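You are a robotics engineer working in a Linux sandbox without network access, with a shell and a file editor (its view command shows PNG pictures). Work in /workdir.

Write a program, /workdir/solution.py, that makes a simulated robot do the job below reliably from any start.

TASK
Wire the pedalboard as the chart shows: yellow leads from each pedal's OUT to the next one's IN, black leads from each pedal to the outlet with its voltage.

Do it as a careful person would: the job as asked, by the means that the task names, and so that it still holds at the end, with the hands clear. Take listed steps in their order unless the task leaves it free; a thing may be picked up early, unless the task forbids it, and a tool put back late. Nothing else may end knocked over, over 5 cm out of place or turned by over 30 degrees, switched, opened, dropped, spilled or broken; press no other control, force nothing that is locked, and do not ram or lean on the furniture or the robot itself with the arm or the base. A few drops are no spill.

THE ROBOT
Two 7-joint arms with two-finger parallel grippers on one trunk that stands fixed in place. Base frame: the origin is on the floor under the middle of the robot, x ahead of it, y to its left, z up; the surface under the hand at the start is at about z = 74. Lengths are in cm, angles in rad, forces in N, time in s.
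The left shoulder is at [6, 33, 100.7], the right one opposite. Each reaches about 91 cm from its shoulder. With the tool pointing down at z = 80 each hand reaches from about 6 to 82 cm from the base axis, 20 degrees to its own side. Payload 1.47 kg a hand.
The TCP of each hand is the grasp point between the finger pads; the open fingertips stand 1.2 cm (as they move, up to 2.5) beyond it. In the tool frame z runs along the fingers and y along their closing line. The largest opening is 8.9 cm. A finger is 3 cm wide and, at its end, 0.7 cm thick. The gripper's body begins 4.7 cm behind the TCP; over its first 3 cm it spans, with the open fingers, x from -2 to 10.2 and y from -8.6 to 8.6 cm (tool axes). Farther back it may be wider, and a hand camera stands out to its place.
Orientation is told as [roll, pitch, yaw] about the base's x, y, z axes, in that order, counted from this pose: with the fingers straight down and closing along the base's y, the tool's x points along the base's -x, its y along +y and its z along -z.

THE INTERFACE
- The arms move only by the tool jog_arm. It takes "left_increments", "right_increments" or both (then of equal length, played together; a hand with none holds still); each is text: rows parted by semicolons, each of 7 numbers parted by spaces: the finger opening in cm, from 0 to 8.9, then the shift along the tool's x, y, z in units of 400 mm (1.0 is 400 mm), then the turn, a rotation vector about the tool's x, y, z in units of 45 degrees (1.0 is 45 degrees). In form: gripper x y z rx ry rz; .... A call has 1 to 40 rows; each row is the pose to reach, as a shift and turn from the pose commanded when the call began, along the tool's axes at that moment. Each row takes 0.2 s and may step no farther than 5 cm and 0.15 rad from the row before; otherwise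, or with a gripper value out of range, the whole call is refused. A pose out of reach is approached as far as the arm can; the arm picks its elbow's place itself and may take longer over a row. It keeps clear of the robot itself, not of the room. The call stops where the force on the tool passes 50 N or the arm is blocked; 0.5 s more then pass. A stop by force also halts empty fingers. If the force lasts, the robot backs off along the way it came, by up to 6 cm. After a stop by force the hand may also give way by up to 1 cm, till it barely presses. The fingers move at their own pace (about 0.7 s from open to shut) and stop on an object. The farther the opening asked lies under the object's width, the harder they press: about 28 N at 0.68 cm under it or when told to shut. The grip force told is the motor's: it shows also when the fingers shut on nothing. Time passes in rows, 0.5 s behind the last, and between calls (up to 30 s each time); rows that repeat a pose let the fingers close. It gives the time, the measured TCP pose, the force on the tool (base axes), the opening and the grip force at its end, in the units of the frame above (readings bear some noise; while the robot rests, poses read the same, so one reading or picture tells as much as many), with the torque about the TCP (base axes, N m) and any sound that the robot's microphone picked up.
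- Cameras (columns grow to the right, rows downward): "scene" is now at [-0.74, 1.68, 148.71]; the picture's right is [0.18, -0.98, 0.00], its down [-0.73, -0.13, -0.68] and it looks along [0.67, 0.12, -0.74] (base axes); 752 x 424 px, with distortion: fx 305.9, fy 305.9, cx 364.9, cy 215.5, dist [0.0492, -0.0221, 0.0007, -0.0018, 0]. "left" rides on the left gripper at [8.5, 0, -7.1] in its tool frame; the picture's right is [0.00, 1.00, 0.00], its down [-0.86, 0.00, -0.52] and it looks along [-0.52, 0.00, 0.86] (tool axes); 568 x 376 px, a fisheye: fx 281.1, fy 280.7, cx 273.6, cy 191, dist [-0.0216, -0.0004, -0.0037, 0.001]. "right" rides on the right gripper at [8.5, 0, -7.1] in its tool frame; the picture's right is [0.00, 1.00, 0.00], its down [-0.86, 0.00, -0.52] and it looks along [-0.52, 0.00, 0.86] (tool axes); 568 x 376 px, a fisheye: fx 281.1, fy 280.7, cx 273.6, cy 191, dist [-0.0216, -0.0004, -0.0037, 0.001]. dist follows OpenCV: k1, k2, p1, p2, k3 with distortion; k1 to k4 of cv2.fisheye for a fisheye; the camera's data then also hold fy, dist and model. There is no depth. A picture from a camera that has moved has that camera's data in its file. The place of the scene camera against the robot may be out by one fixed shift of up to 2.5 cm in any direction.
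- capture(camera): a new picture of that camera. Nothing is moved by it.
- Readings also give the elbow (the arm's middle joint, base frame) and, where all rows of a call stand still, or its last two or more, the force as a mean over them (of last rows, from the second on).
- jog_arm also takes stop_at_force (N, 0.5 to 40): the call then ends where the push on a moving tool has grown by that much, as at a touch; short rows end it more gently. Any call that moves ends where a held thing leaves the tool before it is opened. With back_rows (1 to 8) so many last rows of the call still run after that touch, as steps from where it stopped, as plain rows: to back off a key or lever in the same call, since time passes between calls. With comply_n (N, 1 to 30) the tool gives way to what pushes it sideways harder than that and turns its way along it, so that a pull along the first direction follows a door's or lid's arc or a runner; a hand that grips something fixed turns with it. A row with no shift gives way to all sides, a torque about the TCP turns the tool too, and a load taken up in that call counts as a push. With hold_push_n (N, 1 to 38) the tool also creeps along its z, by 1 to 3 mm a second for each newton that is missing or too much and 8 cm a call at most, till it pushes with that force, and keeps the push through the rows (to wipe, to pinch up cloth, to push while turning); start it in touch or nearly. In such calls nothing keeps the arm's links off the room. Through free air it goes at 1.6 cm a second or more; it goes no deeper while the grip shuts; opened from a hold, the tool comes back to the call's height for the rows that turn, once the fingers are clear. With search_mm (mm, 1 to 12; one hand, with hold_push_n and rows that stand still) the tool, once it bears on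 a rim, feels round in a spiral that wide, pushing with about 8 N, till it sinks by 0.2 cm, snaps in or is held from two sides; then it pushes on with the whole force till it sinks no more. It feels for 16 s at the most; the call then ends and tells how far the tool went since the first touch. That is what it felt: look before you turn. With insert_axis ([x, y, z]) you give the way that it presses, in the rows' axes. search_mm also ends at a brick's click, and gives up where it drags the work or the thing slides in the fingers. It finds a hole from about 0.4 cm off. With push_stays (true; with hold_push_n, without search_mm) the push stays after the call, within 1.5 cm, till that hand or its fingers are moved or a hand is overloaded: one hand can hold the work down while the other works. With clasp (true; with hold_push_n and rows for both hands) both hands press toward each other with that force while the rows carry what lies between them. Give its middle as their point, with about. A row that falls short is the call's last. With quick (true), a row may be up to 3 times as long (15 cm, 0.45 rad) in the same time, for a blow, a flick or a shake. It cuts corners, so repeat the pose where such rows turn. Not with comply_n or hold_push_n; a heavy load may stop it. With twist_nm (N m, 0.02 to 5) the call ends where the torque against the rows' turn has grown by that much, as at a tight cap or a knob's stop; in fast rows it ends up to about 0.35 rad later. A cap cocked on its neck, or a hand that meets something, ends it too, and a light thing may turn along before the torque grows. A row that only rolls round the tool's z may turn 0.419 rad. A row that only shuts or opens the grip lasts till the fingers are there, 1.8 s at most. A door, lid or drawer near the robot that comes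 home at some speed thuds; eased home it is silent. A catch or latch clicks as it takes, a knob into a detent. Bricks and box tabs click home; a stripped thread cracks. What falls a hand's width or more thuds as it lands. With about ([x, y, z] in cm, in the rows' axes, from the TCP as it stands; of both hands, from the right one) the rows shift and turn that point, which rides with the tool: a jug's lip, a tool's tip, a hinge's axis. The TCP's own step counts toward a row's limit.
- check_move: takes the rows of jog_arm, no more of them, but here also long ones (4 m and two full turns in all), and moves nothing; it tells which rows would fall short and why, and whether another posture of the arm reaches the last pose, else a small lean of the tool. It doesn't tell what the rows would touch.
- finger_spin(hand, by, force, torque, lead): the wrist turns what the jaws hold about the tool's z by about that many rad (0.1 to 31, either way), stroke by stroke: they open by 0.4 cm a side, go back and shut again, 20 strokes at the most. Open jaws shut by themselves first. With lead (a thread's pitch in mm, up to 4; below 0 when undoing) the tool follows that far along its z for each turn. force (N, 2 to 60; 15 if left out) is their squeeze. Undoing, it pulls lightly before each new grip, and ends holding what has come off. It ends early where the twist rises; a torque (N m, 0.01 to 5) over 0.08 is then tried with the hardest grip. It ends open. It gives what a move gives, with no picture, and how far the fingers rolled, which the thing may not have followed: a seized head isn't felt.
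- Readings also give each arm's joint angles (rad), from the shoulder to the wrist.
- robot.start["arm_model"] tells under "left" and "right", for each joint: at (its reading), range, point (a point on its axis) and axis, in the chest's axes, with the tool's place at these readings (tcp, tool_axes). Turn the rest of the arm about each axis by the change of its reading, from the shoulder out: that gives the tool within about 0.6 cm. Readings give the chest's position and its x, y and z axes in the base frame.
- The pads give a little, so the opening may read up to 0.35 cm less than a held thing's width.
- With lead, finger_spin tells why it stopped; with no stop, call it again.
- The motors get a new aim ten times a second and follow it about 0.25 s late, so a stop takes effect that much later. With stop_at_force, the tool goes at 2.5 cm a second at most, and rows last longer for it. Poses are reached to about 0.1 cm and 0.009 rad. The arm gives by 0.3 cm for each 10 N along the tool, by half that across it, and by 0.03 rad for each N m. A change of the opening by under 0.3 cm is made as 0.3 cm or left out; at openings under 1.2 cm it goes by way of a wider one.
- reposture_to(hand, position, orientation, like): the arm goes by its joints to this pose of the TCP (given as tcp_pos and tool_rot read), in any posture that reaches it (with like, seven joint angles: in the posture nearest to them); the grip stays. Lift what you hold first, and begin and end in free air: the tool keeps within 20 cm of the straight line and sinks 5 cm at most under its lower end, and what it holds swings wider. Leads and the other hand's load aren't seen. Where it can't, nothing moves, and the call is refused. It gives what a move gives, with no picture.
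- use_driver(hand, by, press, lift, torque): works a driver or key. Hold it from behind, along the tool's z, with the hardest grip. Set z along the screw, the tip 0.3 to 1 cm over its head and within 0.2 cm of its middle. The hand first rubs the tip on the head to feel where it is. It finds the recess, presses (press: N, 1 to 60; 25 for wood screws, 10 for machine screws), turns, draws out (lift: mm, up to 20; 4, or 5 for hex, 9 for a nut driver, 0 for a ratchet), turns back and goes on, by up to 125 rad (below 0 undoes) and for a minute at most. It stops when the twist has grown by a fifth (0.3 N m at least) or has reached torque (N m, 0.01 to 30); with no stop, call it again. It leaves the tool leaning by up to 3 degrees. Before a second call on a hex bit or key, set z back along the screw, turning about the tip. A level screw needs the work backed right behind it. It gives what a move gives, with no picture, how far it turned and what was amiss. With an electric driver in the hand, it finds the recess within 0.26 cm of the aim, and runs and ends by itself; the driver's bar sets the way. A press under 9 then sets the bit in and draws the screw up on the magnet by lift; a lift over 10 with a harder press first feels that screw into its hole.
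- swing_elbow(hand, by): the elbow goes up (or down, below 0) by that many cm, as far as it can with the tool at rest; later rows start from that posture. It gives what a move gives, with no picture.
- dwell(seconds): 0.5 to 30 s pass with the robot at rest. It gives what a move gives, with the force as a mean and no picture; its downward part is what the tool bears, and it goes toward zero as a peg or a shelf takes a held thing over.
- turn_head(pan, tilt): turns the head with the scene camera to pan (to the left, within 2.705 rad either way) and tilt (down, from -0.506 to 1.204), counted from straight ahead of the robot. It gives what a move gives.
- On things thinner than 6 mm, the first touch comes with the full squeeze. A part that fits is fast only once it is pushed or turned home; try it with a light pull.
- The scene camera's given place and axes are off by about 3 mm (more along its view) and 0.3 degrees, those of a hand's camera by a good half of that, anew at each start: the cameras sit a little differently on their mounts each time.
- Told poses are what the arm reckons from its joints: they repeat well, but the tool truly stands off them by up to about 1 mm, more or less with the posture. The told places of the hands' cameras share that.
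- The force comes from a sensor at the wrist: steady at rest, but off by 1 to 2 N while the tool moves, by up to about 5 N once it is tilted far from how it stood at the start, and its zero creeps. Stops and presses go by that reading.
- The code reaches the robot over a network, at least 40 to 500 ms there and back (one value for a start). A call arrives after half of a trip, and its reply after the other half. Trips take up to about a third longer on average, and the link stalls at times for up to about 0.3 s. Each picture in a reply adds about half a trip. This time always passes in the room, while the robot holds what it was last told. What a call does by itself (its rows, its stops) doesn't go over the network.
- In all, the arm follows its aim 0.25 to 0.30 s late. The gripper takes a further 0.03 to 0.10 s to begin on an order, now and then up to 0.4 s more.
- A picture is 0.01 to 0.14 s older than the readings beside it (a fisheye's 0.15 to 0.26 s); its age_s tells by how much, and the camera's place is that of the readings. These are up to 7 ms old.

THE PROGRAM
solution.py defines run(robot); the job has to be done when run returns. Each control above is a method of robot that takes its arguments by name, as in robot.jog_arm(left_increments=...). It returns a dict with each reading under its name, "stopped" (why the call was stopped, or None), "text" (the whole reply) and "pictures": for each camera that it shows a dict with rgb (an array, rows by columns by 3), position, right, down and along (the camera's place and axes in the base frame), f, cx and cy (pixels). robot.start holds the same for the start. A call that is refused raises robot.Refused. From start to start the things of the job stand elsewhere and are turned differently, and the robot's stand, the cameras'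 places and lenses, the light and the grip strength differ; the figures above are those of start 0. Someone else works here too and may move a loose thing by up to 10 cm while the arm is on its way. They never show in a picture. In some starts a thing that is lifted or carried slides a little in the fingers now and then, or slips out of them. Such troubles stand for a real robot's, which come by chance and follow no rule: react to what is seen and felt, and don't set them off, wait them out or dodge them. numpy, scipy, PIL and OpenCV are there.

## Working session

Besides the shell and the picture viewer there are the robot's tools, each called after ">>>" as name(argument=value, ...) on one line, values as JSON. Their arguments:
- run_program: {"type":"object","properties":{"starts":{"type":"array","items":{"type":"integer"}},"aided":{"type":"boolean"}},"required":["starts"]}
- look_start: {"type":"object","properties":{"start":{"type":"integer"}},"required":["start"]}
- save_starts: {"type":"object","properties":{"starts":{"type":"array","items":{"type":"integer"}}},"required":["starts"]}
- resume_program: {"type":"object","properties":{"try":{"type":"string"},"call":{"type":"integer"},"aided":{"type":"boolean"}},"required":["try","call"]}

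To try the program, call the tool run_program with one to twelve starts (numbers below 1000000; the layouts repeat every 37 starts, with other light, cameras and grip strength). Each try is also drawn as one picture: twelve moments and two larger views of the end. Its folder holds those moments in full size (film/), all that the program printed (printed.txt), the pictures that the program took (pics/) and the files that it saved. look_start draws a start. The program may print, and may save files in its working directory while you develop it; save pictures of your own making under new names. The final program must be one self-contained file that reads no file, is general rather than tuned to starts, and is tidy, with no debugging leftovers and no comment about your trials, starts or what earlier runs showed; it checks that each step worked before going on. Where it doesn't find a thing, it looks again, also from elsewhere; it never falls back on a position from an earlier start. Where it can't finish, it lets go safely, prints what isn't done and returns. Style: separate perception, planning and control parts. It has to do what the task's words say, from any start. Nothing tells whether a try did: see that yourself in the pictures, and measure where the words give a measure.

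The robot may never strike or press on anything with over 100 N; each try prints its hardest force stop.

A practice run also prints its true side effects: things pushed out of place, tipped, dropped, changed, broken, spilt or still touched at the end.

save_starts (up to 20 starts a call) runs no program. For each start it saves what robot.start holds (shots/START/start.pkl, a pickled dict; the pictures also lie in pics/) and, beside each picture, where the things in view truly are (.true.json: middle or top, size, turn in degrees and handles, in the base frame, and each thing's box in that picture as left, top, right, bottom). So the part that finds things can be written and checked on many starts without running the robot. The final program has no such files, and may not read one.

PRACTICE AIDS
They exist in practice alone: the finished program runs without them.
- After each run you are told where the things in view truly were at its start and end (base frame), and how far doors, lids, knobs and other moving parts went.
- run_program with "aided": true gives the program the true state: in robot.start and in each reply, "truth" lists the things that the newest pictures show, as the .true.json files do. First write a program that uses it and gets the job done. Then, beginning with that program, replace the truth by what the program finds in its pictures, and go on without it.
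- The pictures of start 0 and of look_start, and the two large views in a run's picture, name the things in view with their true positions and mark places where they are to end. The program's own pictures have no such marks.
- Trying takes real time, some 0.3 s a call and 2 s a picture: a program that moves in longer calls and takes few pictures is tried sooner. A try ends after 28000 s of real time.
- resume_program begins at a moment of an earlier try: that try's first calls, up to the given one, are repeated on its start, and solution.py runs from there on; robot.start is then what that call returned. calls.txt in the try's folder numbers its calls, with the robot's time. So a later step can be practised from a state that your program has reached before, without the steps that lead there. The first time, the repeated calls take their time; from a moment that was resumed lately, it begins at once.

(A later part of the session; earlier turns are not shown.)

```bash
cd /workdir && cat src/30_plan.py
```

```text
# -------------------------------------------------------------------- planning

CARRY_RISE, HOVER_RISE, CLEAR_RISE, TRAVEL_RISE = 8.5, 9.5, 12.5, 19.0
LEAST_MARGIN, CROWDED, HANDS_APART = 1.5, 0.07, 16.4
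GRIP_BACK, BACK_OUT, HANGING_TILT = 2.2, 4.0, 0.6


def reach_margin(shoulder, pose):
    """How far the wrist is inside the shell that the arm reaches."""
    fingers = pose.axes[:, 2]
    way = shoulder - (pose.at - 24.7 * fingers)
    span = np.hypot(np.linalg.norm(np.cross(way, fingers)) - 7.6, way @ fingers)
    return min(64.9 - span, span - 12.0)


def reach_cost(shoulder, *poses):
    margin = min(reach_margin(shoulder, pose) for pose in poses)
    return np.inf if margin < LEAST_MARGIN else 0.3 * ramp(margin, 5.0, LEAST_MARGIN)


def within_reach(shoulder, pose):
    """The nearest pose at this height that the arm reaches with ease."""
    outward = ahead(bearing(pose.at - shoulder))
    for shift in sorted(np.arange(-40, 20.0), key=abs):
        if reach_margin(shoulder, pose.moved(shift * outward)) > 2.5:
            return pose.moved(shift * outward)
    return pose


def unwound(shoulder, at, heading):
    """This heading, with the whole turns that keep the wrist within its range."""
    azimuth = bearing(at - shoulder)
    return azimuth + wrap(heading - azimuth)


def hits_board(pose, opening, board, taken):
    """Whether the gripper at this pose would touch the board, a pedal or a seated plug."""
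    half = opening / 2
    outline = [(1.6, half + 0.7, 2.5), (1.6, half + 1.2, 1.8), (1.6, half + 1.3, 0.0), (1.6, half + 1.9, -1.4),
               (1.5, 4.6, -2.6), (1.5, 5.8, -3.8)]
    parts = [box_corners((-x, 0, x), np.linspace(-y, y, 7), (z,)) for x, y, z in outline]
    parts.append(box_corners(np.linspace(-3.0, 10.2, 8), np.linspace(-7, 7, 9), (-4.7,)))
    points = pose.at + np.concatenate(parts) @ pose.axes.T
    (u, v), rise, spare = board.local(points), points[:, 2] - TABLE_Z, 0.5
    over = board.distance(points) < spare + 0.3
    hit = (over & (rise < PEDAL_RISE + spare)) | (over & (u > 2.0) & (rise < KNOB_RISE + spare))
    for socket in taken:
        hit |= (u > -BARREL - BOOT - spare) & (u < 0) & (abs(v - SOCKETS[socket]) < 1.1) & (rise < SOCKET_RISE + 1.1)
    return hit.any()


def plan_order(board, plugs):
    """The links in the order of work, each with the place along the board at which to look for its lead.

    The patch leads, whose loose plugs these are, are used from left to right as they lie,
    but a link whose finished loop would cover the next lead waits until that one is used.
    """
    us, vs = board.local(np.reshape([plug.middle for plug in plugs], (-1, 3)))
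    places = np.percentile(vs, (100, 50, 0)) if len(plugs) > 4 else [1.3 * link.place for link in PATCH_LINKS]

    def covers(link, place):
        return np.any((us > -16) & (vs < place - 5) & (vs > SOCKETS[link.sockets[1]] - 3.5))

    return dict(sorted(zip(PATCH_LINKS, places), key=lambda pair: covers(*pair))
                + [(link, 30 * np.sign(link.place)) for link in POWER_LINKS])


def plan_steadying(board, socket, shoulder):
    """Poses, best first, at which the hand of this shoulder bears on a bare top while the other works at the socket."""
    poses = []
    for u, v in BARE_TOPS:
        apart, touch = np.sign(shoulder[1]) * (v - SOCKETS[socket]), board.point(u, v, PEDAL_RISE)
        for tilt in np.arange(0.1, 0.9, 0.1) if apart > HANDS_APART else ():
            pose = Pose(touch, bearing(touch - shoulder), tilt)
            pose = pose.moved(-pose.axes @ [-1.2, 0.0, FINGER_REACH])
            if reach_margin(shoulder, pose.moved(5.0 * UP)) > 3.0:
                poses.append((0.1 * apart + 0.6 * max(18.0 - apart, 0) + 2 * tilt, pose))
                break
    return [pose for _, pose in sorted(poses, key=lambda pair: pair[0])]


@dataclass
class Grasp:
    """One way to take a plug; direct if the same hand can also seat it."""
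    hand: str
    plug: Plug
    socket: str
    pose: Pose
    opening: float
    crowding: float
    direct: bool
    cost: float


def hold_for(kind, tilt, back, aside):
    """The hold with the fingertips just off the table and the pads' middle so far back from the shoulder."""
    lift = 0.06 + 1.2 * np.sin(tilt)
    held = Held(kind, np.array([0.0, aside, FINGER_REACH - (kind.radius - lift) / np.cos(tilt)]), tilt)
    held.shoulder = held.shoulder + back * held.way
    return held


def plan_grasp(table, plug, socket, arm, taken):
    """This arm's best way to take the plug for that socket, or None."""
    board, kind, grasps = table.board, plug.kind, []
    heading = unwound(arm.shoulder, plug.middle, plug.heading)
    steadied = 0.0 if plan_steadying(board, socket, arm.shoulder * [1, -1, 1]) else np.inf
    for tilt, back, (slack, shift) in itertools.product((0.1, 0.25), (GRIP_BACK, 2.5),
                                                        ((1.2, 0.0), (0.8, 0.0), (1.0, 0.2), (1.0, -0.2))):
        held, opening = hold_for(kind, tilt, back, arm.camera_bias), 2 * kind.radius + slack
        aside = shift * ahead(heading + np.pi / 2)
        pose = held.pose_for(plug.shoulder + aside, heading)
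        cost = reach_cost(arm.shoulder, pose)
        if np.isinf(cost) or hits_board(pose, opening, board, taken):
            continue
        onward = steadied + reach_cost(arm.shoulder, held.pose_for(board.socket(socket), board.heading))
        crowding = table.crowding(plug.along(-back), heading, kind.radius + 0.4, opening / 2 + 0.85, shift)
        cost += min(onward, 2.5) + 12 * crowding + 2 * tilt + 0.3 * back - 0.2 * slack + 0.2 * abs(shift) - 0.62
        grasps.append(Grasp(arm.hand, plug, socket, pose, opening, crowding, np.isfinite(onward), cost))
    return min(grasps, key=lambda grasp: grasp.cost, default=None)


def plan_run_in(table, grasp, arm, taken):
    """How far ahead of the grasp the fingers are to come down, to slide back from there; and the crowding there.

    From above the plug, a cord that arches over it shows behind it. Sliding fingers push such a cord away.
    """
    plug, options = grasp.plug, []
    for run in (0.0, 2.4, 3.8):
        landing = grasp.pose.moved(run * ahead(plug.heading))
        if not run or is_free(landing, grasp.opening, table.board, arm, taken):
            under, behind = (table.crowding(plug.along(run - GRIP_BACK - back), plug.heading, plug.kind.radius + 0.4,
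                                            grasp.opening / 2 + 0.85, 0.0) for back in (0.0, 2.0))
            under = under if run else grasp.crowding
            options.append((under + 0.5 * behind + 0.012 * run, run, under))
    log('  RUNIN', np.array(options).round(2).tolist())  #DEV
    return min(options)[1:]


def cord_costs(table, plug, plugs):
    """The other plugs that show clearly, each with the cost of following this plug's cord to it."""
    others = [other for other in plugs if other is not plug and other.score > 0.65]
    _, reached = table.follow(plug.kind, plug.tail, plug.heading + np.pi, others)
    return {other: cost for other, (cost, _) in zip(others, reached)}


def find_twin(table, plug, plugs):
    """The other plug of a loose lead: the one its cord runs to, else the one that lies beside it."""
    costs = {other: min(cost, 9 + 2 * abs(np.linalg.norm(other.middle - plug.middle) - 4.0)
                        + 2 * abs((other.middle - plug.middle) @ ahead(plug.heading))
                        + 4 * abs(wrap(other.heading - plug.heading)))
             for other, cost in cord_costs(table, plug, plugs).items()}
    return min(costs, key=costs.get) if min(costs.values(), default=np.inf) < 16 else None


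def without_untouched(table, plugs, bystanders):
    """The plugs and the bystanders, each without the leads that still lie with both ends where they lay."""
    in_place = [plug for plug in plugs if any(plug.is_like(other) for other in bystanders)]
    untouched = [plug for plug in in_place if find_twin(table, plug, in_place)]
    return [[plug for plug in group if not any(plug.is_like(other) for other in untouched)]
            for group in (plugs, bystanders)]


def rate_mates(table, kind, anchor, plugs, bystanders, ties):
    """What one view tells of the other end of the lead in the anchor socket, as (doubt, cord's path, plug or None).

    A plug is the mate if the cord leads to it far better than to any other loose plug. It is the mate too
    if there is one plug more within the cord's reach than the bystanders account for, and it fits best by far.
    The ties gather, over the views, how well each plug's cord leads to another loose plug.
    """
    tail = table.board.tail(anchor)
    plugs, bystanders = without_untouched(table, plugs, bystanders)
    near, expected = ([plug for plug in group if np.linalg.norm(plug.tail - tail) < kind.cord + 2]
                      for group in (plugs, bystanders))
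    shown, reached = table.follow(kind, tail, table.board.heading + np.pi, near)
    ties.update({plug: min([25.0, *cord_costs(table, plug, plugs).values()]) for plug in near})
    merits = [min(tie for other, tie in ties.items() if other.is_like(plug)) - min(cost, 25.0)
              - 10 * any(plug.is_like(other) for other in bystanders) - 10 * ramp(plug.score, 0.75, 0.55)
              for plug, (cost, _) in zip(near, reached)]
    log('  MATES', len(shown) / 2, 'expected', len(expected), [(np.array(table.board.local(p.middle)).round(1).tolist(), round(float(p.heading), 1), round(float(p.score), 2), round(float(c), 1), round(float(m), 1)) for p, (c, _), m in zip(near, reached, merits)])  #DEV
    guesses = [(40 - 0.25 * len(shown), shown, None)]
    if near:
        best, (second, first) = np.argmax(merits), sorted(merits + [-np.inf])[-2:]
        cost, path = reached[best]
        surplus = sum(plug.score > 0.72 for plug in near) > len(expected)
        if first > 10 and first > second + 4:
            guesses.append((0.0, path, near[best]))
        elif surplus and first > -5 and first > second + 10:
            guesses.append((min(cost, 22) - 14, path if cost < 60 else shown, near[best]))
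        elif first > -5 and cost < 22:
            guesses.append((cost + 8, path, None))
    return min(guesses, key=lambda guess: guess[0])


def runs_under_board(table, ends):
    """Whether the cord of these plugs runs under the board, where it may lie round a foot."""
    paths = [table.follow(end.kind, end.tail, end.heading + np.pi)[0] for end in ends]
    paths = [path[:int(2 * ends[0].kind.cord / len(ends))] for path in paths]
    lost = [path[-1] + 3.0 * ahead(bearing(path[-1] - path[-4])) for path in paths if 4 < len(path) < 28]
    return table.board.distance(np.vstack(paths + lost)).min() < 1.0


def plan_draw(table, plug):
    """How far a patch lead is to be drawn pin first, to come out from under a power lead that lies across it."""
    path = table.follow(plug.kind, plug.tail, plug.heading + np.pi)[0][:int(2 * plug.kind.cord) - 6]
    behind, side = (plug.tail - path) @ ahead(plug.heading), ahead(run_of(path) + np.pi / 2)
    black = cv2.dilate(table.black * table.dark_line, disc(7))
    crossed = (behind > 2.0) & np.all([table.read(black, path + out * side) > 0.6 for out in (-1.7, 0, 1.7)], axis=0)
    return behind.max() - behind[crossed].min() + 3.5 if plug.kind is PATCH and crossed.any() else 0.0


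def open_ground(table, points):
    """How well a plug could be taken at each of these places: 0 at best, else below."""
    from_leads, from_edge = (table.read(layer, points) for layer in table.room)
    from_board = table.board.distance(points)
    return (np.minimum(from_leads - 3.5, 0) + np.minimum(from_board - 10, 0) * 0.6
            + np.minimum(from_edge - 6, 0) * ramp(from_board, 5, 7))


def spots_before(board):
    return board.point(*box_corners(np.arange(-26, -7.0), np.arange(-42, 43.0), (0,))[:, :2].T)


def plan_set_down(table, near, shoulders, tether=None):
    """A bare spot near this one within reach of all these shoulders, and within a tether (point, length)."""
    spots = spots_before(table.board)
    score = open_ground(table, spots) + 0.5 * open_ground(table, spots + 2.5 * ahead(table.board.heading))
    score -= 0.05 * np.linalg.norm((spots - near)[:, :2], axis=1)
    for shoulder in shoulders:
        distance = np.linalg.norm((spots - shoulder)[:, :2], axis=1)
        score -= np.maximum(distance - 65, 0) + np.maximum(30 - distance, 0)
    if tether:
        score -= 2 * np.maximum(np.linalg.norm(spots - tether[0], axis=1) - tether[1], 0)
    return spots[score.argmax()]


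def plan_lift(board, kind, shoulder, start):
    """The poses that take a held lead out from the board and up over the table until it hangs free."""
    u, v = board.local(start.at)
    up = start.risen(10.0)
    high = replace(start, at=board.point(-18, np.clip(v, -28, 28), kind.cord + 8))
    return [up, within_reach(shoulder, up.moved(-max(u + 17, 0) * ahead(board.heading))), within_reach(shoulder, high)]


def plan_haul(board, kind, shoulder, start):
    """The poses that lower a lead caught under the board, and draw it out flat by its whole length."""
    v = board.local(start.at)[1]
    hauls = [Pose(board.point(0, v, 15.0) - (kind.cord + 3) * ahead(board.heading + np.sign(v) * swing),
                  board.heading, start.tilt) for swing in np.arange(0, 1.2, 0.1)]
    far = next((pose for pose in hauls if reach_margin(shoulder, pose) > 4 and np.hypot(*pose.at[:2]) > 28), hauls[-1])
    return [start.risen(min(start.at[2] - TABLE_Z, 15.0)), within_reach(shoulder, far)]


def plan_landing(table, kind, socket, shoulder, tried):
    """Where the lower plug of a hanging lead is to touch down: on bare table, a cord's length from the socket."""
    spots, tail = spots_before(table.board), table.board.tail(socket)
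    score = np.mean([open_ground(table, spots + share * (tail - spots)) for share in (0.0, 0.15, 0.3)], axis=0)
    score -= 0.5 * abs(np.linalg.norm(spots - tail, axis=1) - (kind.cord - 1))
    score -= 0.3 * abs(table.board.local(spots)[0] + 19)
    score -= 0.3 * np.maximum(np.linalg.norm((spots - shoulder)[:, :2], axis=1) - 62, 0)
    for spot in tried:
        score -= 2.0 * ramp(np.linalg.norm(spots - spot, axis=1), 6, 2)
    return spots[score.argmax()]


def laying_arc(kind, shoulder, landing, goal):
    """The poses that lay a hanging lead out from the landing to the goal, taut, so that it can't fold up."""
    over = Pose(landing + (kind.cord + 8) * UP, goal.heading, HANGING_TILT)
    span = np.linalg.norm((goal.at - landing)[:2])
    arc = [over.toward(goal, share).risen(np.sqrt(max((kind.cord + 6 - 5 * share) ** 2 - (share * span) ** 2, 150)))
           for share in (0.25, 0.5, 0.75, 0.9)]
    return [within_reach(shoulder, pose) for pose in [over] + arc] + [goal]


@dataclass
class Lay:
    """A new way for a cord to lie: the place and the turn for each point of its path, and its plug's place."""
    points: np.ndarray
    turns: np.ndarray
    plug: np.ndarray


def run_of(path):
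    """The heading at each point of a path, counting whole turns."""
    return np.unwrap(bearing(np.gradient(ndimage.gaussian_filter1d(path, 1.5, axis=0, mode='nearest'), axis=0)))


def shifted_lays(table, plug, path):
    """A loose lead moved as it is, so that this plug comes to other places."""
    spots = spots_before(table.board)
    apart = np.linalg.norm(spots - plug.middle, axis=1)
    best = np.argsort(0.1 * apart + 9 * (apart < 5) - open_ground(table, spots))[:150:5]
    return [Lay(path + spot - plug.middle, np.zeros(len(path)), spot) for spot in spots[best]]


def swung_lays(board, kind, anchor, path, arcs):
    """A lead with one plug seated, led straight out and then round a wide bend, which it keeps by itself."""
    steps, outward = np.arange(0, kind.cord + BOOT + BARREL / 2, 0.5), board.heading + np.pi
    index, run = np.minimum(np.round(2 * arcs).astype(int), len(steps) - 1), run_of(path)
    bent, lays = run - run[0] + wrap(run[0] - outward), []
    for share, side, swing in itertools.product((0.3, 0.45, 0.55), (-1, 1), np.radians(np.arange(50, 131, 20))):
        bend = side * swing * ramp(steps - share * kind.cord, -5, 5)
        points = board.point(-BARREL - BOOT, SOCKETS[anchor]) + 0.47 * np.cumsum(ahead(outward + bend), axis=0)
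        lays.append(Lay(points[index], bend[index] - bent, points[-1]))
    return lays


@dataclass
class Tug:
    """Where to pinch a cord, or else a plug, and where to take it, so that the plug comes to lie on bare table."""
    hand: str
    pinch: Pose
    opening: float
    cost: float
    plug: Plug = None
    goal: Pose = None


def pinch_at(point, heading, tilt=0.0):
    """The pose with the fingertips on the table at this place."""
    tips = Pose(point, heading, tilt).risen(1.2 * abs(np.sin(tilt)))
    return tips.moved(-FINGER_REACH * tips.axes[:, 2])


def is_free(pose, opening, board, arm, taken):
    return (abs(pose.heading - bearing(pose.at - arm.shoulder)) < 3.15
            and np.isfinite(reach_cost(arm.shoulder, pose)) and not hits_board(pose, opening, board, taken))


def cord_pinches(table, kind, path, leashes, arm, taken):
    """This arm's pinches on a cord whose path's points are so far from its plug, each with its point's index."""
    run, pinches = run_of(path), []
    for k in np.flatnonzero((leashes > 4.5) & (leashes < kind.cord - 8))[::2]:
        point = table.view.flatten(path[k], TABLE_Z + kind.cord_radius)
        cost = 30 * table.crowding(point, run[k], kind.cord_radius + 0.45, 1.8, 0.0) + 0.2 * leashes[k]
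        if table.read(table.room[1], point[None])[0] > 0.8:
            pinches += [(Tug(arm.hand, pinch_at(point, heading), 2.2, cost), k)
                        for heading in wrap(run[k]) + np.pi * np.arange(-2, 3)]
    return [(tug, k) for tug, k in pinches if is_free(tug.pinch, tug.opening, table.board, arm, taken)]


def plug_pinches(table, plug, arm, taken):
    """This arm's best pinches on a plug, anywhere on its barrel and with the hand leaning as it has to."""
    opening, pinches = 2 * plug.kind.radius + 1.0, []
    for heading in plug.heading + np.pi * np.arange(-2, 3):
        options = []
        for back, tilt in itertools.product((3.0, 2.2, 1.3, 0.4, -0.4), (0.0, 0.25, -0.25, 0.45)):
            pinch = pinch_at(plug.along(-back), heading, tilt)
            if is_free(pinch, opening, table.board, arm, taken):
                crowding = table.crowding(plug.along(-back), heading, plug.kind.radius + 0.4, opening / 2 + 0.85, 0.0)
                cost = 1.0 + 30 * crowding + abs(tilt) + 0.2 * abs(back - 1.3)
                options.append(Tug(arm.hand, pinch, opening, cost, plug))
        pinches += sorted(options, key=lambda tug: tug.cost)[:2]
    return pinches


def plan_tugs(table, kind, plug, path, leashes, lays, arm, taken):
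    """This arm's tugs on a lead, by its cord or by the plug if that is known, toward one of the lays."""
    grounds, tugs = open_ground(table, np.array([lay.plug for lay in lays])), []
    pinches = cord_pinches(table, kind, path, leashes, arm, taken)
    pinches += [(tug, -1) for tug in plug_pinches(table, plug, arm, taken)] if plug else []
    for (tug, k), (lay, ground) in itertools.product(pinches, zip(lays, grounds)):
        goal = pinch_at(lay.plug if tug.plug else lay.points[k], tug.pinch.heading + lay.turns[k], tug.pinch.tilt)
        turn, travel = abs(lay.turns[k]), np.linalg.norm(goal.at - tug.pinch.at)
        cost = tug.cost - ground + 0.2 * turn + 3 * max(turn - 2.6, 0) + 0.05 * travel * bool(tug.plug)
        if is_free(goal, tug.opening, table.board, arm, taken):
            tugs.append(replace(tug, goal=goal, cost=cost + 0.01 * np.linalg.norm(tug.pinch.at - arm.shoulder)))
    return tugs
```

```bash
cd /workdir && cat src/40_control.py
```

```text
# --------------------------------------------------------------------- control


class Arm:
    """One arm with its gripper and its camera; what the robot hears goes into the shared set of sounds."""
    MOST_ROWS, MOST_TURN = 40, 0.14

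    def __init__(self, robot, hand, sounds):
        self.robot, self.hand, self.sounds = robot, hand, sounds
        self.side = 1 if hand == 'left' else -1
        self.shoulder = np.array(robot.start['chest position']) + [6.0, 33.0 * self.side, 0.0]
        self.reading, self.opening = robot.start, WIDE
        self.turn = -np.pi * self.side
        self.sightings, self.setbacks, self.gains = [0.0], [0.0], None
        self.aim, self.rest = None, 0.0

    def read(self, name):
        return np.array(self.reading[f'{self.hand}_{name}'], float)

    def listen(self, reply):
        self.sounds.update(sound for sound in ('snap', 'pop') if sound in str(reply.get('heard')))
        return reply

    @property
    def axes(self):
        return tool_axes(self.read('tool_rot'))

    @property
    def pose(self):
        """The measured pose; its heading counts whole turns of the wrist."""
        x = self.axes[:, 0]
        return Pose(self.read('tcp_pos'), self.turn + wrap(bearing(x) - self.turn), np.arcsin(x[2]))

    @property
    def gap(self):
        return float(self.read('finger_gap'))

    @property
    def stopped(self):
        return bool(self.reading.get('stopped'))

    @property
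    def camera_bias(self):
        """How far to the side of the fingers' middle this camera shows the plugs held there."""
        return float(np.median(self.sightings))

    def look(self):
        """A new view, in the white balance of this camera's first one."""
        picture = self.listen(self.robot.capture(camera=self.hand))['pictures'][self.hand]
        keep(self, picture)  #DEV
        view = View(picture, self.read('tcp_pos'), self.axes, self.gap, np.median(self.setbacks))
        self.gains = white_balance(view) if self.gains is None else self.gains
        view.rgb = view.rgb * self.gains
        return view

    def play(self, targets, **options):
        """Play one row for each target (place, axes); True unless the call was stopped."""
        at, axes = self.aim or (self.read('tcp_pos'), self.axes)
        rows = []
        for place, turned in targets:
            shift = axes.T @ (place - at) / 40
            turn = Rotation.from_matrix(axes.T @ turned).as_rotvec() / (np.pi / 4)
            rows.append(' '.join(f'{value:.6f}' for value in (self.opening, *shift, *turn)))
        self.reading = self.listen(self.robot.jog_arm(**{f'{self.hand}_increments': '; '.join(rows)}, **options))
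        self.aim = None
        return not self.stopped

    def jog(self, poses, **options):
        """Play one row for each pose; True unless the call was stopped."""
        whole = self.play([(pose.at, pose.axes) for pose in poses], **options)
        at, heading = self.read('tcp_pos'), bearing(self.axes[:, 0])
        self.turn = min(poses, key=lambda p: np.linalg.norm(p.at - at) + 10 * abs(wrap(p.heading - heading))).heading
        told(self, 'jog', len(poses), poses[-1], options)  #DEV
        return whole

    def nudge(self, shift, turn=np.zeros(3), shares=(1.0, 1.0)):
        """Shift and turn the aim, which a loaded arm falls short of; True unless the call was stopped."""
        at, axes = self.aim or (self.read('tcp_pos'), self.axes)
        aims = [(at + share * shift, Rotation.from_rotvec(share * turn).as_matrix() @ axes) for share in shares]
        if self.play(aims):
            self.aim = aims[-1]
        told(self, 'nudge', len(aims), Pose(aims[-1][0], 0.0), {})  #DEV
        return bool(self.aim)

    def relax(self):
        """Stop pushing, and stay in place."""
        if self.aim:
            self.jog([self.pose.moved(share * (self.aim[0] - self.pose.at)) for share in (0.5, 0.0, 0.0)])

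    def move(self, *waypoints, opening=None, step=4.0, **options):
        """Go through the waypoints in straight lines; True if the last one was reached."""
        self.opening = self.opening if opening is None else opening
        poses, last = [], self.pose
        for goal in waypoints:
            turn = np.hypot(goal.heading - last.heading, goal.tilt - last.tilt)
            count = int(np.ceil(max(np.linalg.norm(goal.at - last.at) / step, turn / self.MOST_TURN, 1)))
            poses += [last.toward(goal, k / count) for k in range(1, count + 1)]
            last = goal
        for first in range(0, len(poses), self.MOST_ROWS):
            if not self.jog(poses[first:first + self.MOST_ROWS], **options):
                return False
        return self.is_at(last)

    def is_at(self, pose, within=0.5):
        now = self.pose
        return np.linalg.norm(now.at - pose.at) < within and abs(now.heading - pose.heading) < 0.05

    def grip(self, opening):
        self.move(self.pose, opening=opening)

    def travel(self, pose):
        """Take the empty hand to a pose well above the table, with the elbow up and the wrist unwound."""
        azimuth = bearing(pose.at - self.shoulder)
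        roll = np.clip(pose.heading - azimuth, -3.0, 3.0)
        like = [-self.side * azimuth, 0.3, 0.0, 2.0, 0.0, 0.7, self.side * roll]
        try:
            self.reading = self.listen(self.robot.reposture_to(
                hand=self.hand, position=pose.at.tolist(), like=like,
                orientation=[0.0, pose.tilt, float(wrap(pose.heading + np.pi))]))
        except self.robot.Refused as why:
            log('REFUSED', why); _CALLS[0] += 1  #DEV
            return self.move(pose)
        self.turn = pose.heading
        told(self, 'travel', 0, pose, {})  #DEV
        return self.is_at(pose)

    def settle(self, pose):
        """Take out what the last move left over, and note the force at rest."""
        for _ in range(2):
            if np.linalg.norm(self.pose.at - pose.at) > 0.1:
                self.jog([pose])
        self.rest = self.read('force')

    def lower(self, pose, force=8.0):
        """Come down to the pose, feeling over the last stretch; gives how far above it the hand ended."""
        if self.pose.at[2] > pose.at[2] + 2.5:
            self.move(pose.moved(2.0 * UP), step=2.5)
        self.move(pose, step=0.5, stop_at_force=force)
        return self.pose.at[2] - pose.at[2]

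    def come_round(self, pose, opening, run):
        """Bring the open fingers down to the pose, or so far ahead of it and then back; True if nothing bars them."""
        landing = pose.moved(run * ahead(pose.heading))
        self.move(landing.moved(5.0 * UP), landing.moved(2.0 * UP), opening=opening, step=2.5)
        if run:
            self.move(landing.moved(0.25 * UP), pose.moved(0.25 * UP), step=0.5, stop_at_force=6.0)
        return not self.stopped and self.lower(pose) < 0.3

    def withdraw(self):
        """Take the fingers straight up clear of the board, and open them wide there so that no cord stays caught."""
        pose = self.pose
        if pose.at[2] < TABLE_Z + CLEAR_RISE - 0.5:
            pose = pose.risen(CLEAR_RISE)
            self.move(pose)
        if pose.at[2] < TABLE_Z + TRAVEL_RISE - 0.5:
            self.move(pose, within_reach(self.shoulder, pose.risen(TRAVEL_RISE)), opening=WIDE, step=2.5)

    def let_go(self, kind):
        self.grip(2 * kind.radius + 0.7)
        self.withdraw()

    def touch_down(self, pose):
        """Set the shut fingers gently down at this pose; True if something bears them there."""
        self.move(pose.moved(2.8 * UP), opening=0.0, step=2.5)
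        if self.lower(pose.moved(0.5 * UP), 4.0) > 0.3:
            return False
        self.move(pose.moved(-0.7 * UP), step=0.12, stop_at_force=4.0)
        return self.stopped

    def press_down(self, backward):
        """Press with 25 to 35 N on what the fingers rest on, drawing a little backward, until relaxed."""
        way = 0.21 * (backward - ahead(self.pose.heading)) - UP
        return any(self.nudge(depth * way / np.linalg.norm(way), shares=(0.5, 1.0, 1.0)) for depth in (3.25, 2.6))

    def push_home(self, home, pin, most):
        """Push the plug on in small steps, straight and giving way to side loads, until it snaps in or sticks."""
        way = ahead(home.heading)
        for _ in range(16):
            force = self.read('force') - self.rest
            push, short = -force @ way, (home.at - self.pose.at) @ way
            log('  PUSH', short, force, self.pose.tilt - home.tilt, self.pose.heading - home.heading, self.gap, 'other', np.array(self.reading[('left' if self.side < 0 else 'right') + '_force']))  #DEV
            if 'snap' in self.sounds or short < -0.8 or push > (most if short < pin - 0.35 else 14.0):
                break
            straighten = 0.7 * Rotation.from_matrix(home.axes @ self.axes.T).as_rotvec()
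            if not self.nudge(0.4 * way + (force + push * way) / 22, straighten):
                break
        self.relax()
```

```bash
cd /workdir && sed -n 1,420p src/50_job.py
```

```text
# --------------------------------------------------------------------- the job


class Job:
    """Wires the chart lead by lead: one hand takes a plug to its socket while the other holds the board down."""
    ROUNDS, TRIES = 3, 16

    def __init__(self, robot):
        self.sounds = set()
        self.arms = {hand: Arm(robot, hand, self.sounds) for hand in HANDS}
        self.parked = set()
        self.board = self.table = None
        self.order = {link: link.place for link in CHART}
        self.taken, self.snapped = set(), set()
        self.bystanders = {link: [] for link in CHART}
        self.mate_sides = {}
        self.misses, self.tugs, self.landings = [], [], []

    # ---- moving about

    def go(self, arm, pose):
        """Bring this empty hand to a pose above the table, with the other one out of the way."""
        self.park(self.other(arm))
        self.parked.discard(arm.hand)
        arm.withdraw()
        above = within_reach(arm.shoulder, pose.risen(max(pose.at[2] - TABLE_Z, TRAVEL_RISE)))
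        return arm.travel(above)

    def park(self, arm):
        if arm.hand not in self.parked:
            arm.withdraw()
            arm.travel(Pose(arm.shoulder + [30.0, 19.0 * arm.side, 3.0], 0.5 * arm.side, 0.2))
            self.parked.add(arm.hand)

    def other(self, arm):
        return self.arms[HANDS[1 - HANDS.index(arm.hand)]]

    def nearest_arm(self, point):
        return min(self.arms.values(), key=lambda arm: np.linalg.norm(point - arm.shoulder))

    # ---- looking

    def look_from(self, pose):
        """The nearer arm, and its view from this pose."""
        arm = self.nearest_arm(pose.at)
        self.go(arm, pose)
        pose = within_reach(arm.shoulder, pose)
        if arm.opening < WIDE or not arm.is_at(pose):
            arm.move(pose, pose, opening=WIDE)
        return arm, arm.look()

    def find_board(self):
        looks = []
        for x, y in ((52, 30), (52, -15), (62, 8), (42, 8), (60, 45), (60, -35)):
            looks.append(self.look_from(Pose(np.array([x, y, TABLE_Z + 26.0]), 0.0, 0.55)))
            rough = spot_board([view for _, view in looks]) if len(looks) > 1 else None
            if rough and any([self.track_board(*look, guess=rough, within=3.0) for look in looks]):
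                return True
        return False

    def track_board(self, arm, view, guess=None, within=1.3):
        """Take the board's pose from this arm's view, if it shows it this near to where it was thought to be."""
        guess = guess or self.board
        fit, v = fit_board(view, guess), guess.local(view.position)[1]
        if not fit or np.linalg.norm(fit[0].point(0, v) - guess.point(0, v)) > within:
            log('BOARD None', fit)  #DEV
            return False
        log('BOARD', np.array([fit[0].x, fit[0].y, 100 * fit[0].heading]), fit[1])  #DEV
        self.board = fit[0]
        arm.setbacks.append(fit[1])
        return True

    def survey(self, u, v):
        """A map of the table from above this place; a board that shows to have been moved is found anew."""
        _, view = self.look_from(Pose(self.board.point(u, v, 25.5), self.board.heading, 0.33))
        if shows_moved(view, self.board):
            log('MOVED')  #DEV
            self.find_board()
        self.table = TableMap(view, self.board)
        return self.table

    def loose_plugs(self, table, kind):
        """The plugs in the view that are not the seated ones."""
        seated = table.view.flatten(np.reshape([table.board.point(u, SOCKETS[socket], SOCKET_RISE)
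                                                for socket in self.taken for u in (-1.3, -2.6)], (-1, 3)), table.Z)
        return [plug for plug in table.plugs(kind)
                if np.all(np.linalg.norm(seated - plug.middle, axis=1) > (1.2 if plug.score > 0.85 else 2.0))]

    def best_grasp(self, table, plug, socket):
        grasps = [plan_grasp(table, plug, socket, arm, self.taken) for arm in self.arms.values()]
        grasps = [grasp for grasp in grasps if grasp]
        for grasp in grasps:
            grasp.cost += 0.004 * np.linalg.norm(plug.middle - self.arms[grasp.hand].shoulder) + self.missed(plug)
        return min(grasps, key=lambda grasp: grasp.cost, default=None)

    def missed(self, plug):
        return sum(plug.is_like(miss) for miss in self.misses)

    # ---- one lead

    def wire(self, link):
        """Seat both ends of one lead; a lead whose second end keeps failing is drawn out and begun anew."""
        failures = searches = 0
        for _ in range(self.TRIES):
            if 'pop' in self.sounds:
                self.secure(link)
            empty = [socket for socket in link.sockets if socket not in self.taken]
            log('LINK', link.sockets, 'attempt', _, 'empty', empty); log_state(self)  #DEV
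            if not empty or searches == 2:
                return
            anchor = next(iter(set(link.sockets) - set(empty)), None)
            if not anchor:
                searches += not self.first_end(link)
            elif failures < 7:
                failures += 1 if self.second_end(link, anchor, empty[0]) else 2
            else:
                failures = 0
                self.begin_anew(link, anchor)

    def first_end(self, link):
        """Work toward seating one plug of a loose lead of the right kind; False if none is to be seen."""
        place, side = self.order[link], np.sign(link.place) or 1
        spots = [(-21, place), (-21, place + 16), (-21, place - 16)] if link.kind is PATCH else [(-13, place)]
        for u, v in spots + [(-4, 35 * side), (-22, 26 * side), (-20, 0), (-13, -30 * side), (-4, -35 * side)]:
            table = self.survey(u, v)
            plugs = [plug for plug in self.loose_plugs(table, link.kind) if plug.score > 0.65]
            choices = [self.rate_first(table, link, plug, plugs) for plug in plugs if plug.range < 48]
            choices = sorted(filter(None, choices), key=lambda choice: choice[0])
            if choices:
                break
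        else:
            self.find_board()
            return False
        _, plug, twin, grasp, hoist = choices[0]
        log('FIRST', len(plugs), np.array(table.board.local(plug.middle)), plug.heading, 'twin', twin and np.array(table.board.local(twin.middle)), 'cost', choices[0][0], grasp and (grasp.hand, grasp.socket, grasp.crowding, grasp.direct), [round(float(c[0]), 1) for c in choices])  #DEV
        self.bystanders[link] = [other for other in plugs if other not in (plug, twin)]
        if not grasp or self.missed(plug) > 1:
            path, _ = table.follow(link.kind, plug.tail, plug.heading + np.pi)
            leashes = BOOT + BARREL / 2 + 0.5 * np.arange(len(path))
            self.misses.append(plug)
            if self.tug(table, link.kind, plug, path, leashes, shifted_lays(table, plug, path)) or not grasp:
                return True
        self.place(grasp, None, hoist, plan_draw(table, plug))
        return True

    def rate_first(self, table, link, plug, plugs):
        """The cost of beginning the link with this plug; with it the plug, its twin, the grasp and whether to hoist.

        Of the power leads, the one nearest the board goes first, before finished cords cover it.
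        A lead lies in a U. If the turn to its socket opens the U, the twin stays on the bare table;
        if it closes it, the twin swings round toward the board.
        """
        twin = find_twin(table, plug, plugs)
        unfinished = any(len(self.taken & set(other.sockets)) == 1 for other in CHART if other.kind is link.kind)
        if unfinished and not twin:
            return None
        twin_side = np.sign((twin.middle - plug.middle) @ ahead(plug.heading + np.pi / 2)) if twin else 0.0
        socket = link.sockets[1] if link.kind is PATCH and twin_side > 0 else link.sockets[0]
        grasp = self.best_grasp(table, plug, socket)
        ends = [plug, twin] if twin else [plug]
        hoist = runs_under_board(table, ends)
        u, v = table.board.local(np.mean([end.middle for end in ends], axis=0))
        if link.kind is PATCH:
            cost = 0.3 * abs(v - self.order[link]) + 1.0 * hoist
        else:
            hoist |= u > -6 or np.linalg.norm(plug.middle - table.board.socket(socket)) < 20
            cost = 0.2 * abs(v) + 6.0 * ramp(-v * np.sign(link.place), 0, 15)
        cost += 2.0 * (not twin) + 3.0 * ramp(plug.score, 0.85, 0.65)
        if grasp:
            closing = ramp(twin_side * (table.board.heading - grasp.pose.heading), 0.3, 1.2)
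            cost += grasp.cost + 2.0 * closing * (not hoist)
        else:
            pinches = [tug for arm in self.arms.values() for tug in plug_pinches(table, plug, arm, self.taken)]
            cost += min([8.0] + [tug.cost for tug in pinches]) + (3.0 if link.kind is PATCH else 0.4)
            cost += self.missed(plug)
        return cost, plug, twin, grasp, hoist

    def second_end(self, link, anchor, socket):
        """Work toward seating the other plug of the lead in the anchor socket; False if there is no way to."""
        kind = link.kind
        table, path, plug = self.find_mate(link, anchor)
        grasp = plug and self.best_grasp(table, plug, socket)
        log('  grasp', grasp and (grasp.hand, grasp.crowding, grasp.direct, grasp.cost))  #DEV
        if not grasp or self.missed(plug) > (grasp.crowding < 2 * CROWDED):
            arcs = np.linspace(0, kind.cord, len(path)) if plug else 0.5 * np.arange(len(path))
            lays = swung_lays(table.board, kind, anchor, path, arcs)
            if self.tug(table, kind, plug, path, kind.cord + BOOT + BARREL / 2 - arcs, lays):
                return True
        if grasp:
            self.place(grasp, table.board.tail(anchor), False)
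        return bool(grasp)

    def find_mate(self, link, anchor):
        """Look for the other end of the seated lead: gives a view, the cord's path in it, and the plug or None."""
        kind, v, guesses, ties = link.kind, SOCKETS[anchor], [], {}
        side = self.mate_sides.get(anchor, np.sign(v))
        for u, shift in ((-20, 3 if kind is PATCH else 11), (-12, 16), (-23, -10), (-26, 8)):
            table = self.survey(u, v + side * shift)
            plugs = self.loose_plugs(table, kind)
            doubt, path, plug = rate_mates(table, kind, anchor, plugs, self.bystanders[link], ties)
            guesses.append((doubt, table, path, plug))
            if doubt <= 0:
                break
        if min(guess[0] for guess in guesses) > 36:
            self.find_board()
        return min(guesses, key=lambda guess: guess[0])[1:]

    # ---- one plug

    def place(self, grasp, tether, hoist, draw=0.0):
        """Pick the plug up and seat it; tether is where its cord's other end is fast, if it is."""
        arm = self.arms[grasp.hand]
        held = self.pick(arm, grasp)
        if not held:
            self.misses.append(grasp.plug)
            arm.withdraw()
            return
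        self.lift(arm, held, draw)
        if grasp.direct:
            self.deliver(arm, held, grasp.socket, tether, hoist)
        else:
            self.set_down(arm, held, grasp.socket, tether)

    def deliver(self, arm, held, socket, tether, hoist):
        """Take the held plug to its socket and seat it; else lay it down and see whether the board has moved."""
        if self.carry(arm, held, socket, tether, hoist):
            view = arm.look()
            seen = self.check_hold(arm, held, view)
            if not seen:
                arm.let_go(held.kind)
                return
            if self.track_board(arm, view) and self.insert(arm, seen, socket):
                return
        self.set_down(arm, held, socket, tether)
        self.find_board()

    def pick(self, arm, grasp):
        """Look again from just above the plug, then take it; gives the hold, or None."""
        self.go(arm, grasp.pose)
        if not arm.move(grasp.pose.risen(HOVER_RISE), opening=2.8):
            return None
        table = TableMap(arm.look(), self.board)
        plug = table.find_again(grasp.plug)
        close = plug and plan_grasp(table, plug, grasp.socket, arm, self.taken)
        log('HOVER', [] if not plug else (plug.shoulder - grasp.plug.shoulder, round(plug.heading - grasp.plug.heading, 2), round(plug.score, 2)), close and (close.crowding, close.opening, close.pose.tilt))  #DEV
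        if not close:
            return None
        run, crowding = plan_run_in(table, close, arm, self.taken)
        if not self.missed(grasp.plug) and (crowding > CROWDED or shows_moved(table.view, self.board)):
            return None
        pose = replace(close.pose, heading=grasp.pose.heading + wrap(close.pose.heading - grasp.pose.heading))
        if not arm.come_round(pose, close.opening, run):
            return None
        arm.grip(0.0)
        shoulder = (plug.shoulder - arm.pose.at) @ arm.axes
        held = Held(plug.kind, np.array([shoulder[0], arm.camera_bias, shoulder[2]]), arm.pose.tilt)
        held = self.check_hold(arm, held, arm.look())
        if not held or not 1.72 < held.shoulder[0] < 3.0:
            arm.let_go(plug.kind)
            return None
        return held

    @staticmethod
    def check_hold(arm, held, view):
        """The hold as this view of the hand's camera shows it, or None if the plug is not in the fingers."""
        seen = abs(arm.gap - 2 * held.kind.radius) < 0.25 and measure_held(view, held)
        log('HOLD', arm.gap, held.shoulder, np.array(seen))  #DEV
        if not seen:
            return None
        arm.sightings.append(held.shoulder[1] + seen[1])
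        shoulder = held.shoulder + seen[0] * held.way
        shoulder[1] = arm.camera_bias
        return Held(held.kind, shoulder, held.tilt)

    def lift(self, arm, held, draw):
        """Draw the held plug so far pin first and raise it; if its pin is under something, back it out instead."""
        start = arm.pose.moved(0.3 * UP)
        tip = start.at + start.axes @ (held.shoulder + held.kind.pin * held.way)
        for shift in (draw if self.board.distance(tip) > 1.0 else -BACK_OUT, -BACK_OUT):
            low = start.moved(shift * ahead(start.heading))
            if shift and is_free(low, arm.gap, self.board, arm, self.taken):
                log('SLIDE', shift)  #DEV
                arm.move(start, low, step=0.5, stop_at_force=8.0)
            if arm.move(arm.pose.risen(CARRY_RISE + 1.5), step=0.5, stop_at_force=5.0):
                break

    def carry(self, arm, held, socket, tether, hoist):
        """Take the held plug to just before and above its socket, ready to stop if the cord snags."""
        board, start = self.board, arm.pose
        u, goal = board.local(start.at)[0], SOCKETS[socket]
        before = held.pose_for(board.point(-held.kind.pin - 2.6, goal, CARRY_RISE), board.heading)
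        log('CARRY hoist', hoist)  #DEV
        if hoist:
            return self.hoist(arm, held.kind) and self.lay_out(arm, held.kind, socket, before)
        path = [start.risen(before.at[2] - TABLE_Z)]
        if u > -7:
            path.append(path[0].moved(-(u + 8) * ahead(board.heading)))
        if tether is None:
            path.append(held.pose_for(board.point(-11, goal, CARRY_RISE), board.heading))
        return arm.move(*path, before, step=0.5, stop_at_force=5.0 if tether is not None else 8.0)

    def hoist(self, arm, kind):
        """Lift the held lead until it hangs free, hauling it out if it catches; False if it stays caught."""
        arm.move(*plan_lift(self.board, kind, arm.shoulder, arm.pose), step=0.5, stop_at_force=4.0)
        if not arm.stopped:
            return True
        log('HAUL')  #DEV
        arm.move(*plan_haul(self.board, kind, arm.shoulder, arm.pose), step=0.5, stop_at_force=8.0)
        arm.move(plan_lift(self.board, kind, arm.shoulder, arm.pose)[-1], step=0.5, stop_at_force=8.0)
        return not arm.stopped

    def lay_out(self, arm, kind, socket, before):
        """Bring the hanging lead down to this pose, leaving its other plug on bare table."""
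        landing = plan_landing(self.table, kind, socket, arm.shoulder, self.landings)
        log('LANDING', np.array(self.board.local(landing)))  #DEV
        self.landings.append(landing)
        self.mate_sides[socket] = np.sign(self.board.local(landing)[1] - SOCKETS[socket])
        over, *arc = laying_arc(kind, arm.shoulder, landing, before)
        arm.move(over, over, over, over, step=0.5, stop_at_force=8.0)
        return arm.move(*arc, step=0.5, stop_at_force=8.0)

    def insert(self, arm, held, socket):
        """Seat the held plug while the other hand holds the board down; False if it is still in the fingers."""
        self.sounds.discard('snap')
        entered = self.steady(self.other(arm), socket) and self.enter(arm, held, socket)
        if entered:
            self.taken.add(socket)
            self.seat(arm, held, socket)
            arm.let_go(held.kind)
        self.park(self.other(arm))
        return entered

    def steady(self, helper, socket):
        self.parked.discard(helper.hand)
        for pose in plan_steadying(self.board, socket, helper.shoulder)[:2]:
            log('STEADY', np.array(self.board.local(pose.at)), pose.heading, pose.tilt)  #DEV
            helper.withdraw()
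            helper.travel(within_reach(helper.shoulder, pose.risen(TRAVEL_RISE)))
            if helper.touch_down(pose):
                return True
        return False

    def push(self, arm, home, kind, force):
        """Push the plug toward home with the board held down, unless it has snapped in already."""
        helper = self.other(arm)
        if 'snap' not in self.sounds:
            helper.press_down(-ahead(home.heading))
            arm.push_home(home, kind.pin, force)
            helper.relax()
        log('INSERT', self.sounds, 'off', arm.pose.at - home.at, 'tilt', arm.pose.tilt - home.tilt, 'yaw', arm.pose.heading - home.heading)  #DEV

    def enter(self, arm, held, socket):
        """Push the pin into the socket, feeling round for its mouth if need be; else come away and give False."""
        board, pin = self.board, held.kind.pin
        inward, home = ahead(board.heading), held.pose_for(board.socket(socket), board.heading)
        near = home.moved(-(pin + 0.6) * inward)
        arm.move(near.risen(arm.pose.at[2] - TABLE_Z), step=2.0)
        for search in (0, 4, 8):
            arm.move(near, step=0.5, stop_at_force=8.0)
            if not arm.is_at(near):
                break
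            arm.settle(near)
            arm.move(home.moved(-0.4 * pin * inward), step=0.2, stop_at_force=7.0)
            if search:
                arm.jog([arm.pose] * 3, hold_push_n=9, search_mm=search, insert_axis=held.way.tolist(),
                        about=(held.shoulder + pin * held.way).tolist())
                if np.linalg.norm(np.cross(arm.pose.at - home.at, inward)) > 0.1 * search + 0.5:
                    break
            self.push(arm, home, held.kind, 32.0)
            if 'snap' in self.sounds or (home.at - arm.pose.at) @ inward < pin - 0.35:
                return True
            arm.move(arm.pose.moved(-0.8 * inward), step=0.5)
        clear = arm.pose.moved(((near.at - arm.pose.at) @ inward - 0.8) * inward)
        arm.move(clear, clear.moved(4.0 * UP), step=1.5)
        return False

    def seat(self, arm, held, socket, forces=(36.0, 42.0, 46.0)):
        """Until the entered plug has snapped in, look again, grip it anew and push with the next of these forces."""
        kind, helper = held.kind, self.other(arm)
        held = hold_for(kind, held.tilt, GRIP_BACK - 0.2, arm.camera_bias)
        for force in forces:
            if 'snap' in self.sounds:
                break
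            arm.grip(2 * kind.radius + 0.7)
            if not self.track_board(arm, arm.look(), within=3.0):
                self.track_board(helper, helper.look(), within=3.0)
            home = held.pose_for(self.board.socket(socket), self.board.heading)
            arm.move(home.moved(-0.6 * ahead(home.heading)), step=1.0)
            arm.rest = arm.read('force')
            arm.grip(0.0)
            if arm.gap < kind.radius:
                self.taken.discard(socket)
                return
            self.push(arm, home, kind, force)
        if 'snap' in self.sounds:
            self.snapped.add(socket)

    def set_down(self, arm, held, socket, tether):
        """Lay the held plug on bare table, where a hand that reaches its socket can take it anew."""
        board = self.board
        shoulders = [arm.shoulder, self.nearest_arm(board.socket(socket)).shoulder]
        spot = plan_set_down(self.table, arm.pose.at, shoulders, tether is not None and (tether, held.kind.cord - 7))
        log('SETDOWN', np.array(board.local(spot)))  #DEV
        pose = held.pose_for(spot + 1.3 * ahead(board.heading) + held.kind.radius * UP, board.heading)
        height = CARRY_RISE + FINGER_REACH
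        arm.move(arm.pose.risen(height), pose.risen(height), step=0.5, stop_at_force=8.0)
        arm.lower(arm.pose.risen(pose.at[2] - TABLE_Z + 0.1), 5.0)
        arm.let_go(held.kind)

    def tug(self, table, kind, plug, path, leashes, lays):
        """Bring a plug that can't be taken where it lies onto bare table; False if there is no way."""
        def cost(tug):
            return tug.cost + sum(1.5 * (np.linalg.norm(tug.pinch.at - old.pinch.at) < 2.5)
                                  + 1.5 * (np.linalg.norm(tug.goal.at - old.goal.at) < 4.0) for old in self.tugs)

        tug = min((tug for arm in self.arms.values()
                   for tug in plan_tugs(table, kind, plug, path, leashes, lays, arm, self.taken)),
                  key=cost, default=None)
        log('TUG', tug and (tug.hand, np.array(table.board.local(tug.pinch.at)), np.array(table.board.local(tug.goal.at)), tug.pinch.heading, tug.goal.heading, tug.cost, tug.pinch.tilt, 'PLUG' * bool(tug.plug)))  #DEV
        if not tug:
```

```bash
cd /workdir && sed -n 420,900p src/50_job.py
```

```text
        if not tug:
            return False
        self.tugs.append(tug)
        arm = self.arms[tug.hand]
        self.go(arm, tug.pinch)
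        pinch = self.line_up(arm, kind, tug)
        if pinch and arm.lower(pinch.moved(-0.15 * UP), 3.0) < 1.5:
            arm.grip(0.0)
            arm.move(arm.pose.risen(4.5), tug.goal.risen(4.5), tug.goal.moved(0.4 * UP), step=0.5, stop_at_force=5.0)
            arm.grip(3.5)
        arm.withdraw()
        return True

    def line_up(self, arm, kind, tug):
        """Move in above the plug or the cord, which may arch over the table; gives the pinch on it, or None."""
        pinch = tug.pinch
        for _ in range(3):
            arm.move(pinch.risen(HOVER_RISE), opening=tug.opening)
            table = TableMap(arm.look(), self.board)
            if tug.plug:
                seen = table.find_again(tug.plug)
                log('  SHIFT', seen and seen.middle - tug.plug.middle)  #DEV
                return seen and pinch.moved(seen.middle - tug.plug.middle)
            shift = table.cord_beside(kind, pinch.risen(kind.cord_radius).at, pinch.heading)
            log('  SHIFT', shift)  #DEV
            if shift is None:
                return None
            pinch = pinch.moved(shift)
            if np.linalg.norm(shift) < 0.8:
                return None if hits_board(pinch, tug.opening, self.board, self.taken) else pinch
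        return None

    # ---- seated plugs

    def reach_for(self, socket, kind):
        """Bring open fingers round the plug in this socket, and the other hand onto the board; gives arm and hold."""
        arm = self.nearest_arm(self.board.socket(socket))
        held = hold_for(kind, 0.1, GRIP_BACK, arm.camera_bias)
        above = held.pose_for(self.board.point(-4.0, SOCKETS[socket], CARRY_RISE + 2.0), self.board.heading)
        self.go(arm, above)
        arm.move(above, opening=2 * kind.radius + 0.9)
        if self.track_board(arm, arm.look()) and self.steady(self.other(arm), socket):
            pose = held.pose_for(self.board.point(-0.2, SOCKETS[socket], SOCKET_RISE), self.board.heading)
            arm.move(pose.risen(arm.pose.at[2] - TABLE_Z))
            if arm.lower(pose) < 0.3:
                return arm, held
        return arm, None

    def secure(self, link):
        """After a plug was heard to come loose: see which are left, and push those of this lead home again."""
        self.sounds.clear()
        self.inspect()
        for socket in sorted(self.taken & set(link.sockets)):
            self.sounds.discard('snap')
            arm, held = self.reach_for(socket, link.kind)
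            if held:
                self.seat(arm, held, socket)
            arm.let_go(link.kind)

    def begin_anew(self, link, anchor):
        """Draw the seated plug out, lift its lead free of whatever holds it, and seat it again."""
        arm, held = self.reach_for(anchor, link.kind)
        helper, inward = self.other(arm), ahead(self.board.heading)
        log('ANEW', anchor, bool(held))  #DEV
        drawn = None
        if held:
            arm.grip(0.0)
            helper.press_down(inward)
            arm.move(arm.pose.moved(-(link.kind.pin + 2.0) * inward), step=0.4)
            helper.relax()
            drawn = self.check_hold(arm, held, arm.look())
            self.sounds.discard('snap')
        if drawn:
            self.sounds.clear()
            self.taken.discard(anchor)
            self.snapped.discard(anchor)
            self.park(helper)
            self.deliver(arm, drawn, anchor, None, True)
            return
        if held and 'pop' not in self.sounds and self.steady(helper, anchor):
            self.seat(arm, held, anchor, forces=(28.0,))
        arm.let_go(link.kind)

    # ---- the whole board

    def inspect(self):
        """Look down on the row of plugs, and strike off those that two views show to be missing."""
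        for place in (17.0, 0.0, -17.0):
            missing = [(socket, link.kind) for link in CHART for socket in link.sockets
                       if socket in self.taken and abs(SOCKETS[socket] - place) < 8.5]
            for u, rise in ((-6.5, 16.0), (-4.0, 20.0)):
                if missing:
                    arm, view = self.look_from(Pose(self.board.point(u, place, rise), self.board.heading, 0.55))
                    if not self.track_board(arm, view):
                        self.find_board()
                    missing = [plug for plug in missing if not shows_seated(view, self.board, *plug)]
                    log('NOT SEATED', missing) if missing else 0  #DEV
            self.taken -= {socket for socket, _ in missing}

    def left_over(self):
        return [link for link in self.order if not self.taken >= set(link.sockets)]

    def choose_order(self):
        plugs = self.loose_plugs(self.survey(-21, 4), PATCH)
        self.order = plan_order(self.board, [plug for plug in plugs if plug.score > 0.65])
        log('ORDER', len(plugs), [(l.sockets[0], round(float(v))) for l, v in self.order.items()][:3])  #DEV

    def wire_all(self):
        for _ in range(self.ROUNDS):
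            for link in self.left_over():
                self.wire(link)
            self.inspect()
            if not self.left_over():
                break
        log('END'); [self.survey(-17, v) for v in (12, -12)]  #DEV

    def finish(self):
        """Take the hands away, and tell what is not done."""
        for arm in self.arms.values():
            self.park(arm)
        for link in self.left_over():
            print(f'Not done: the {link.kind.name} lead from {link.sockets[0]} to {link.sockets[1]}.')
        for socket in sorted(self.taken - self.snapped):
            print(f'The plug in {socket} was not heard to snap home.')


def run(robot):
    job = Job(robot)
    try:
        if job.find_board():
            job.choose_order()
            job.wire_all()
        else:
            print('The pedalboard was not found.')
    except robot.Refused as refusal:
        print(f'Stopped at a refused call: {refusal}')
    job.finish()
```

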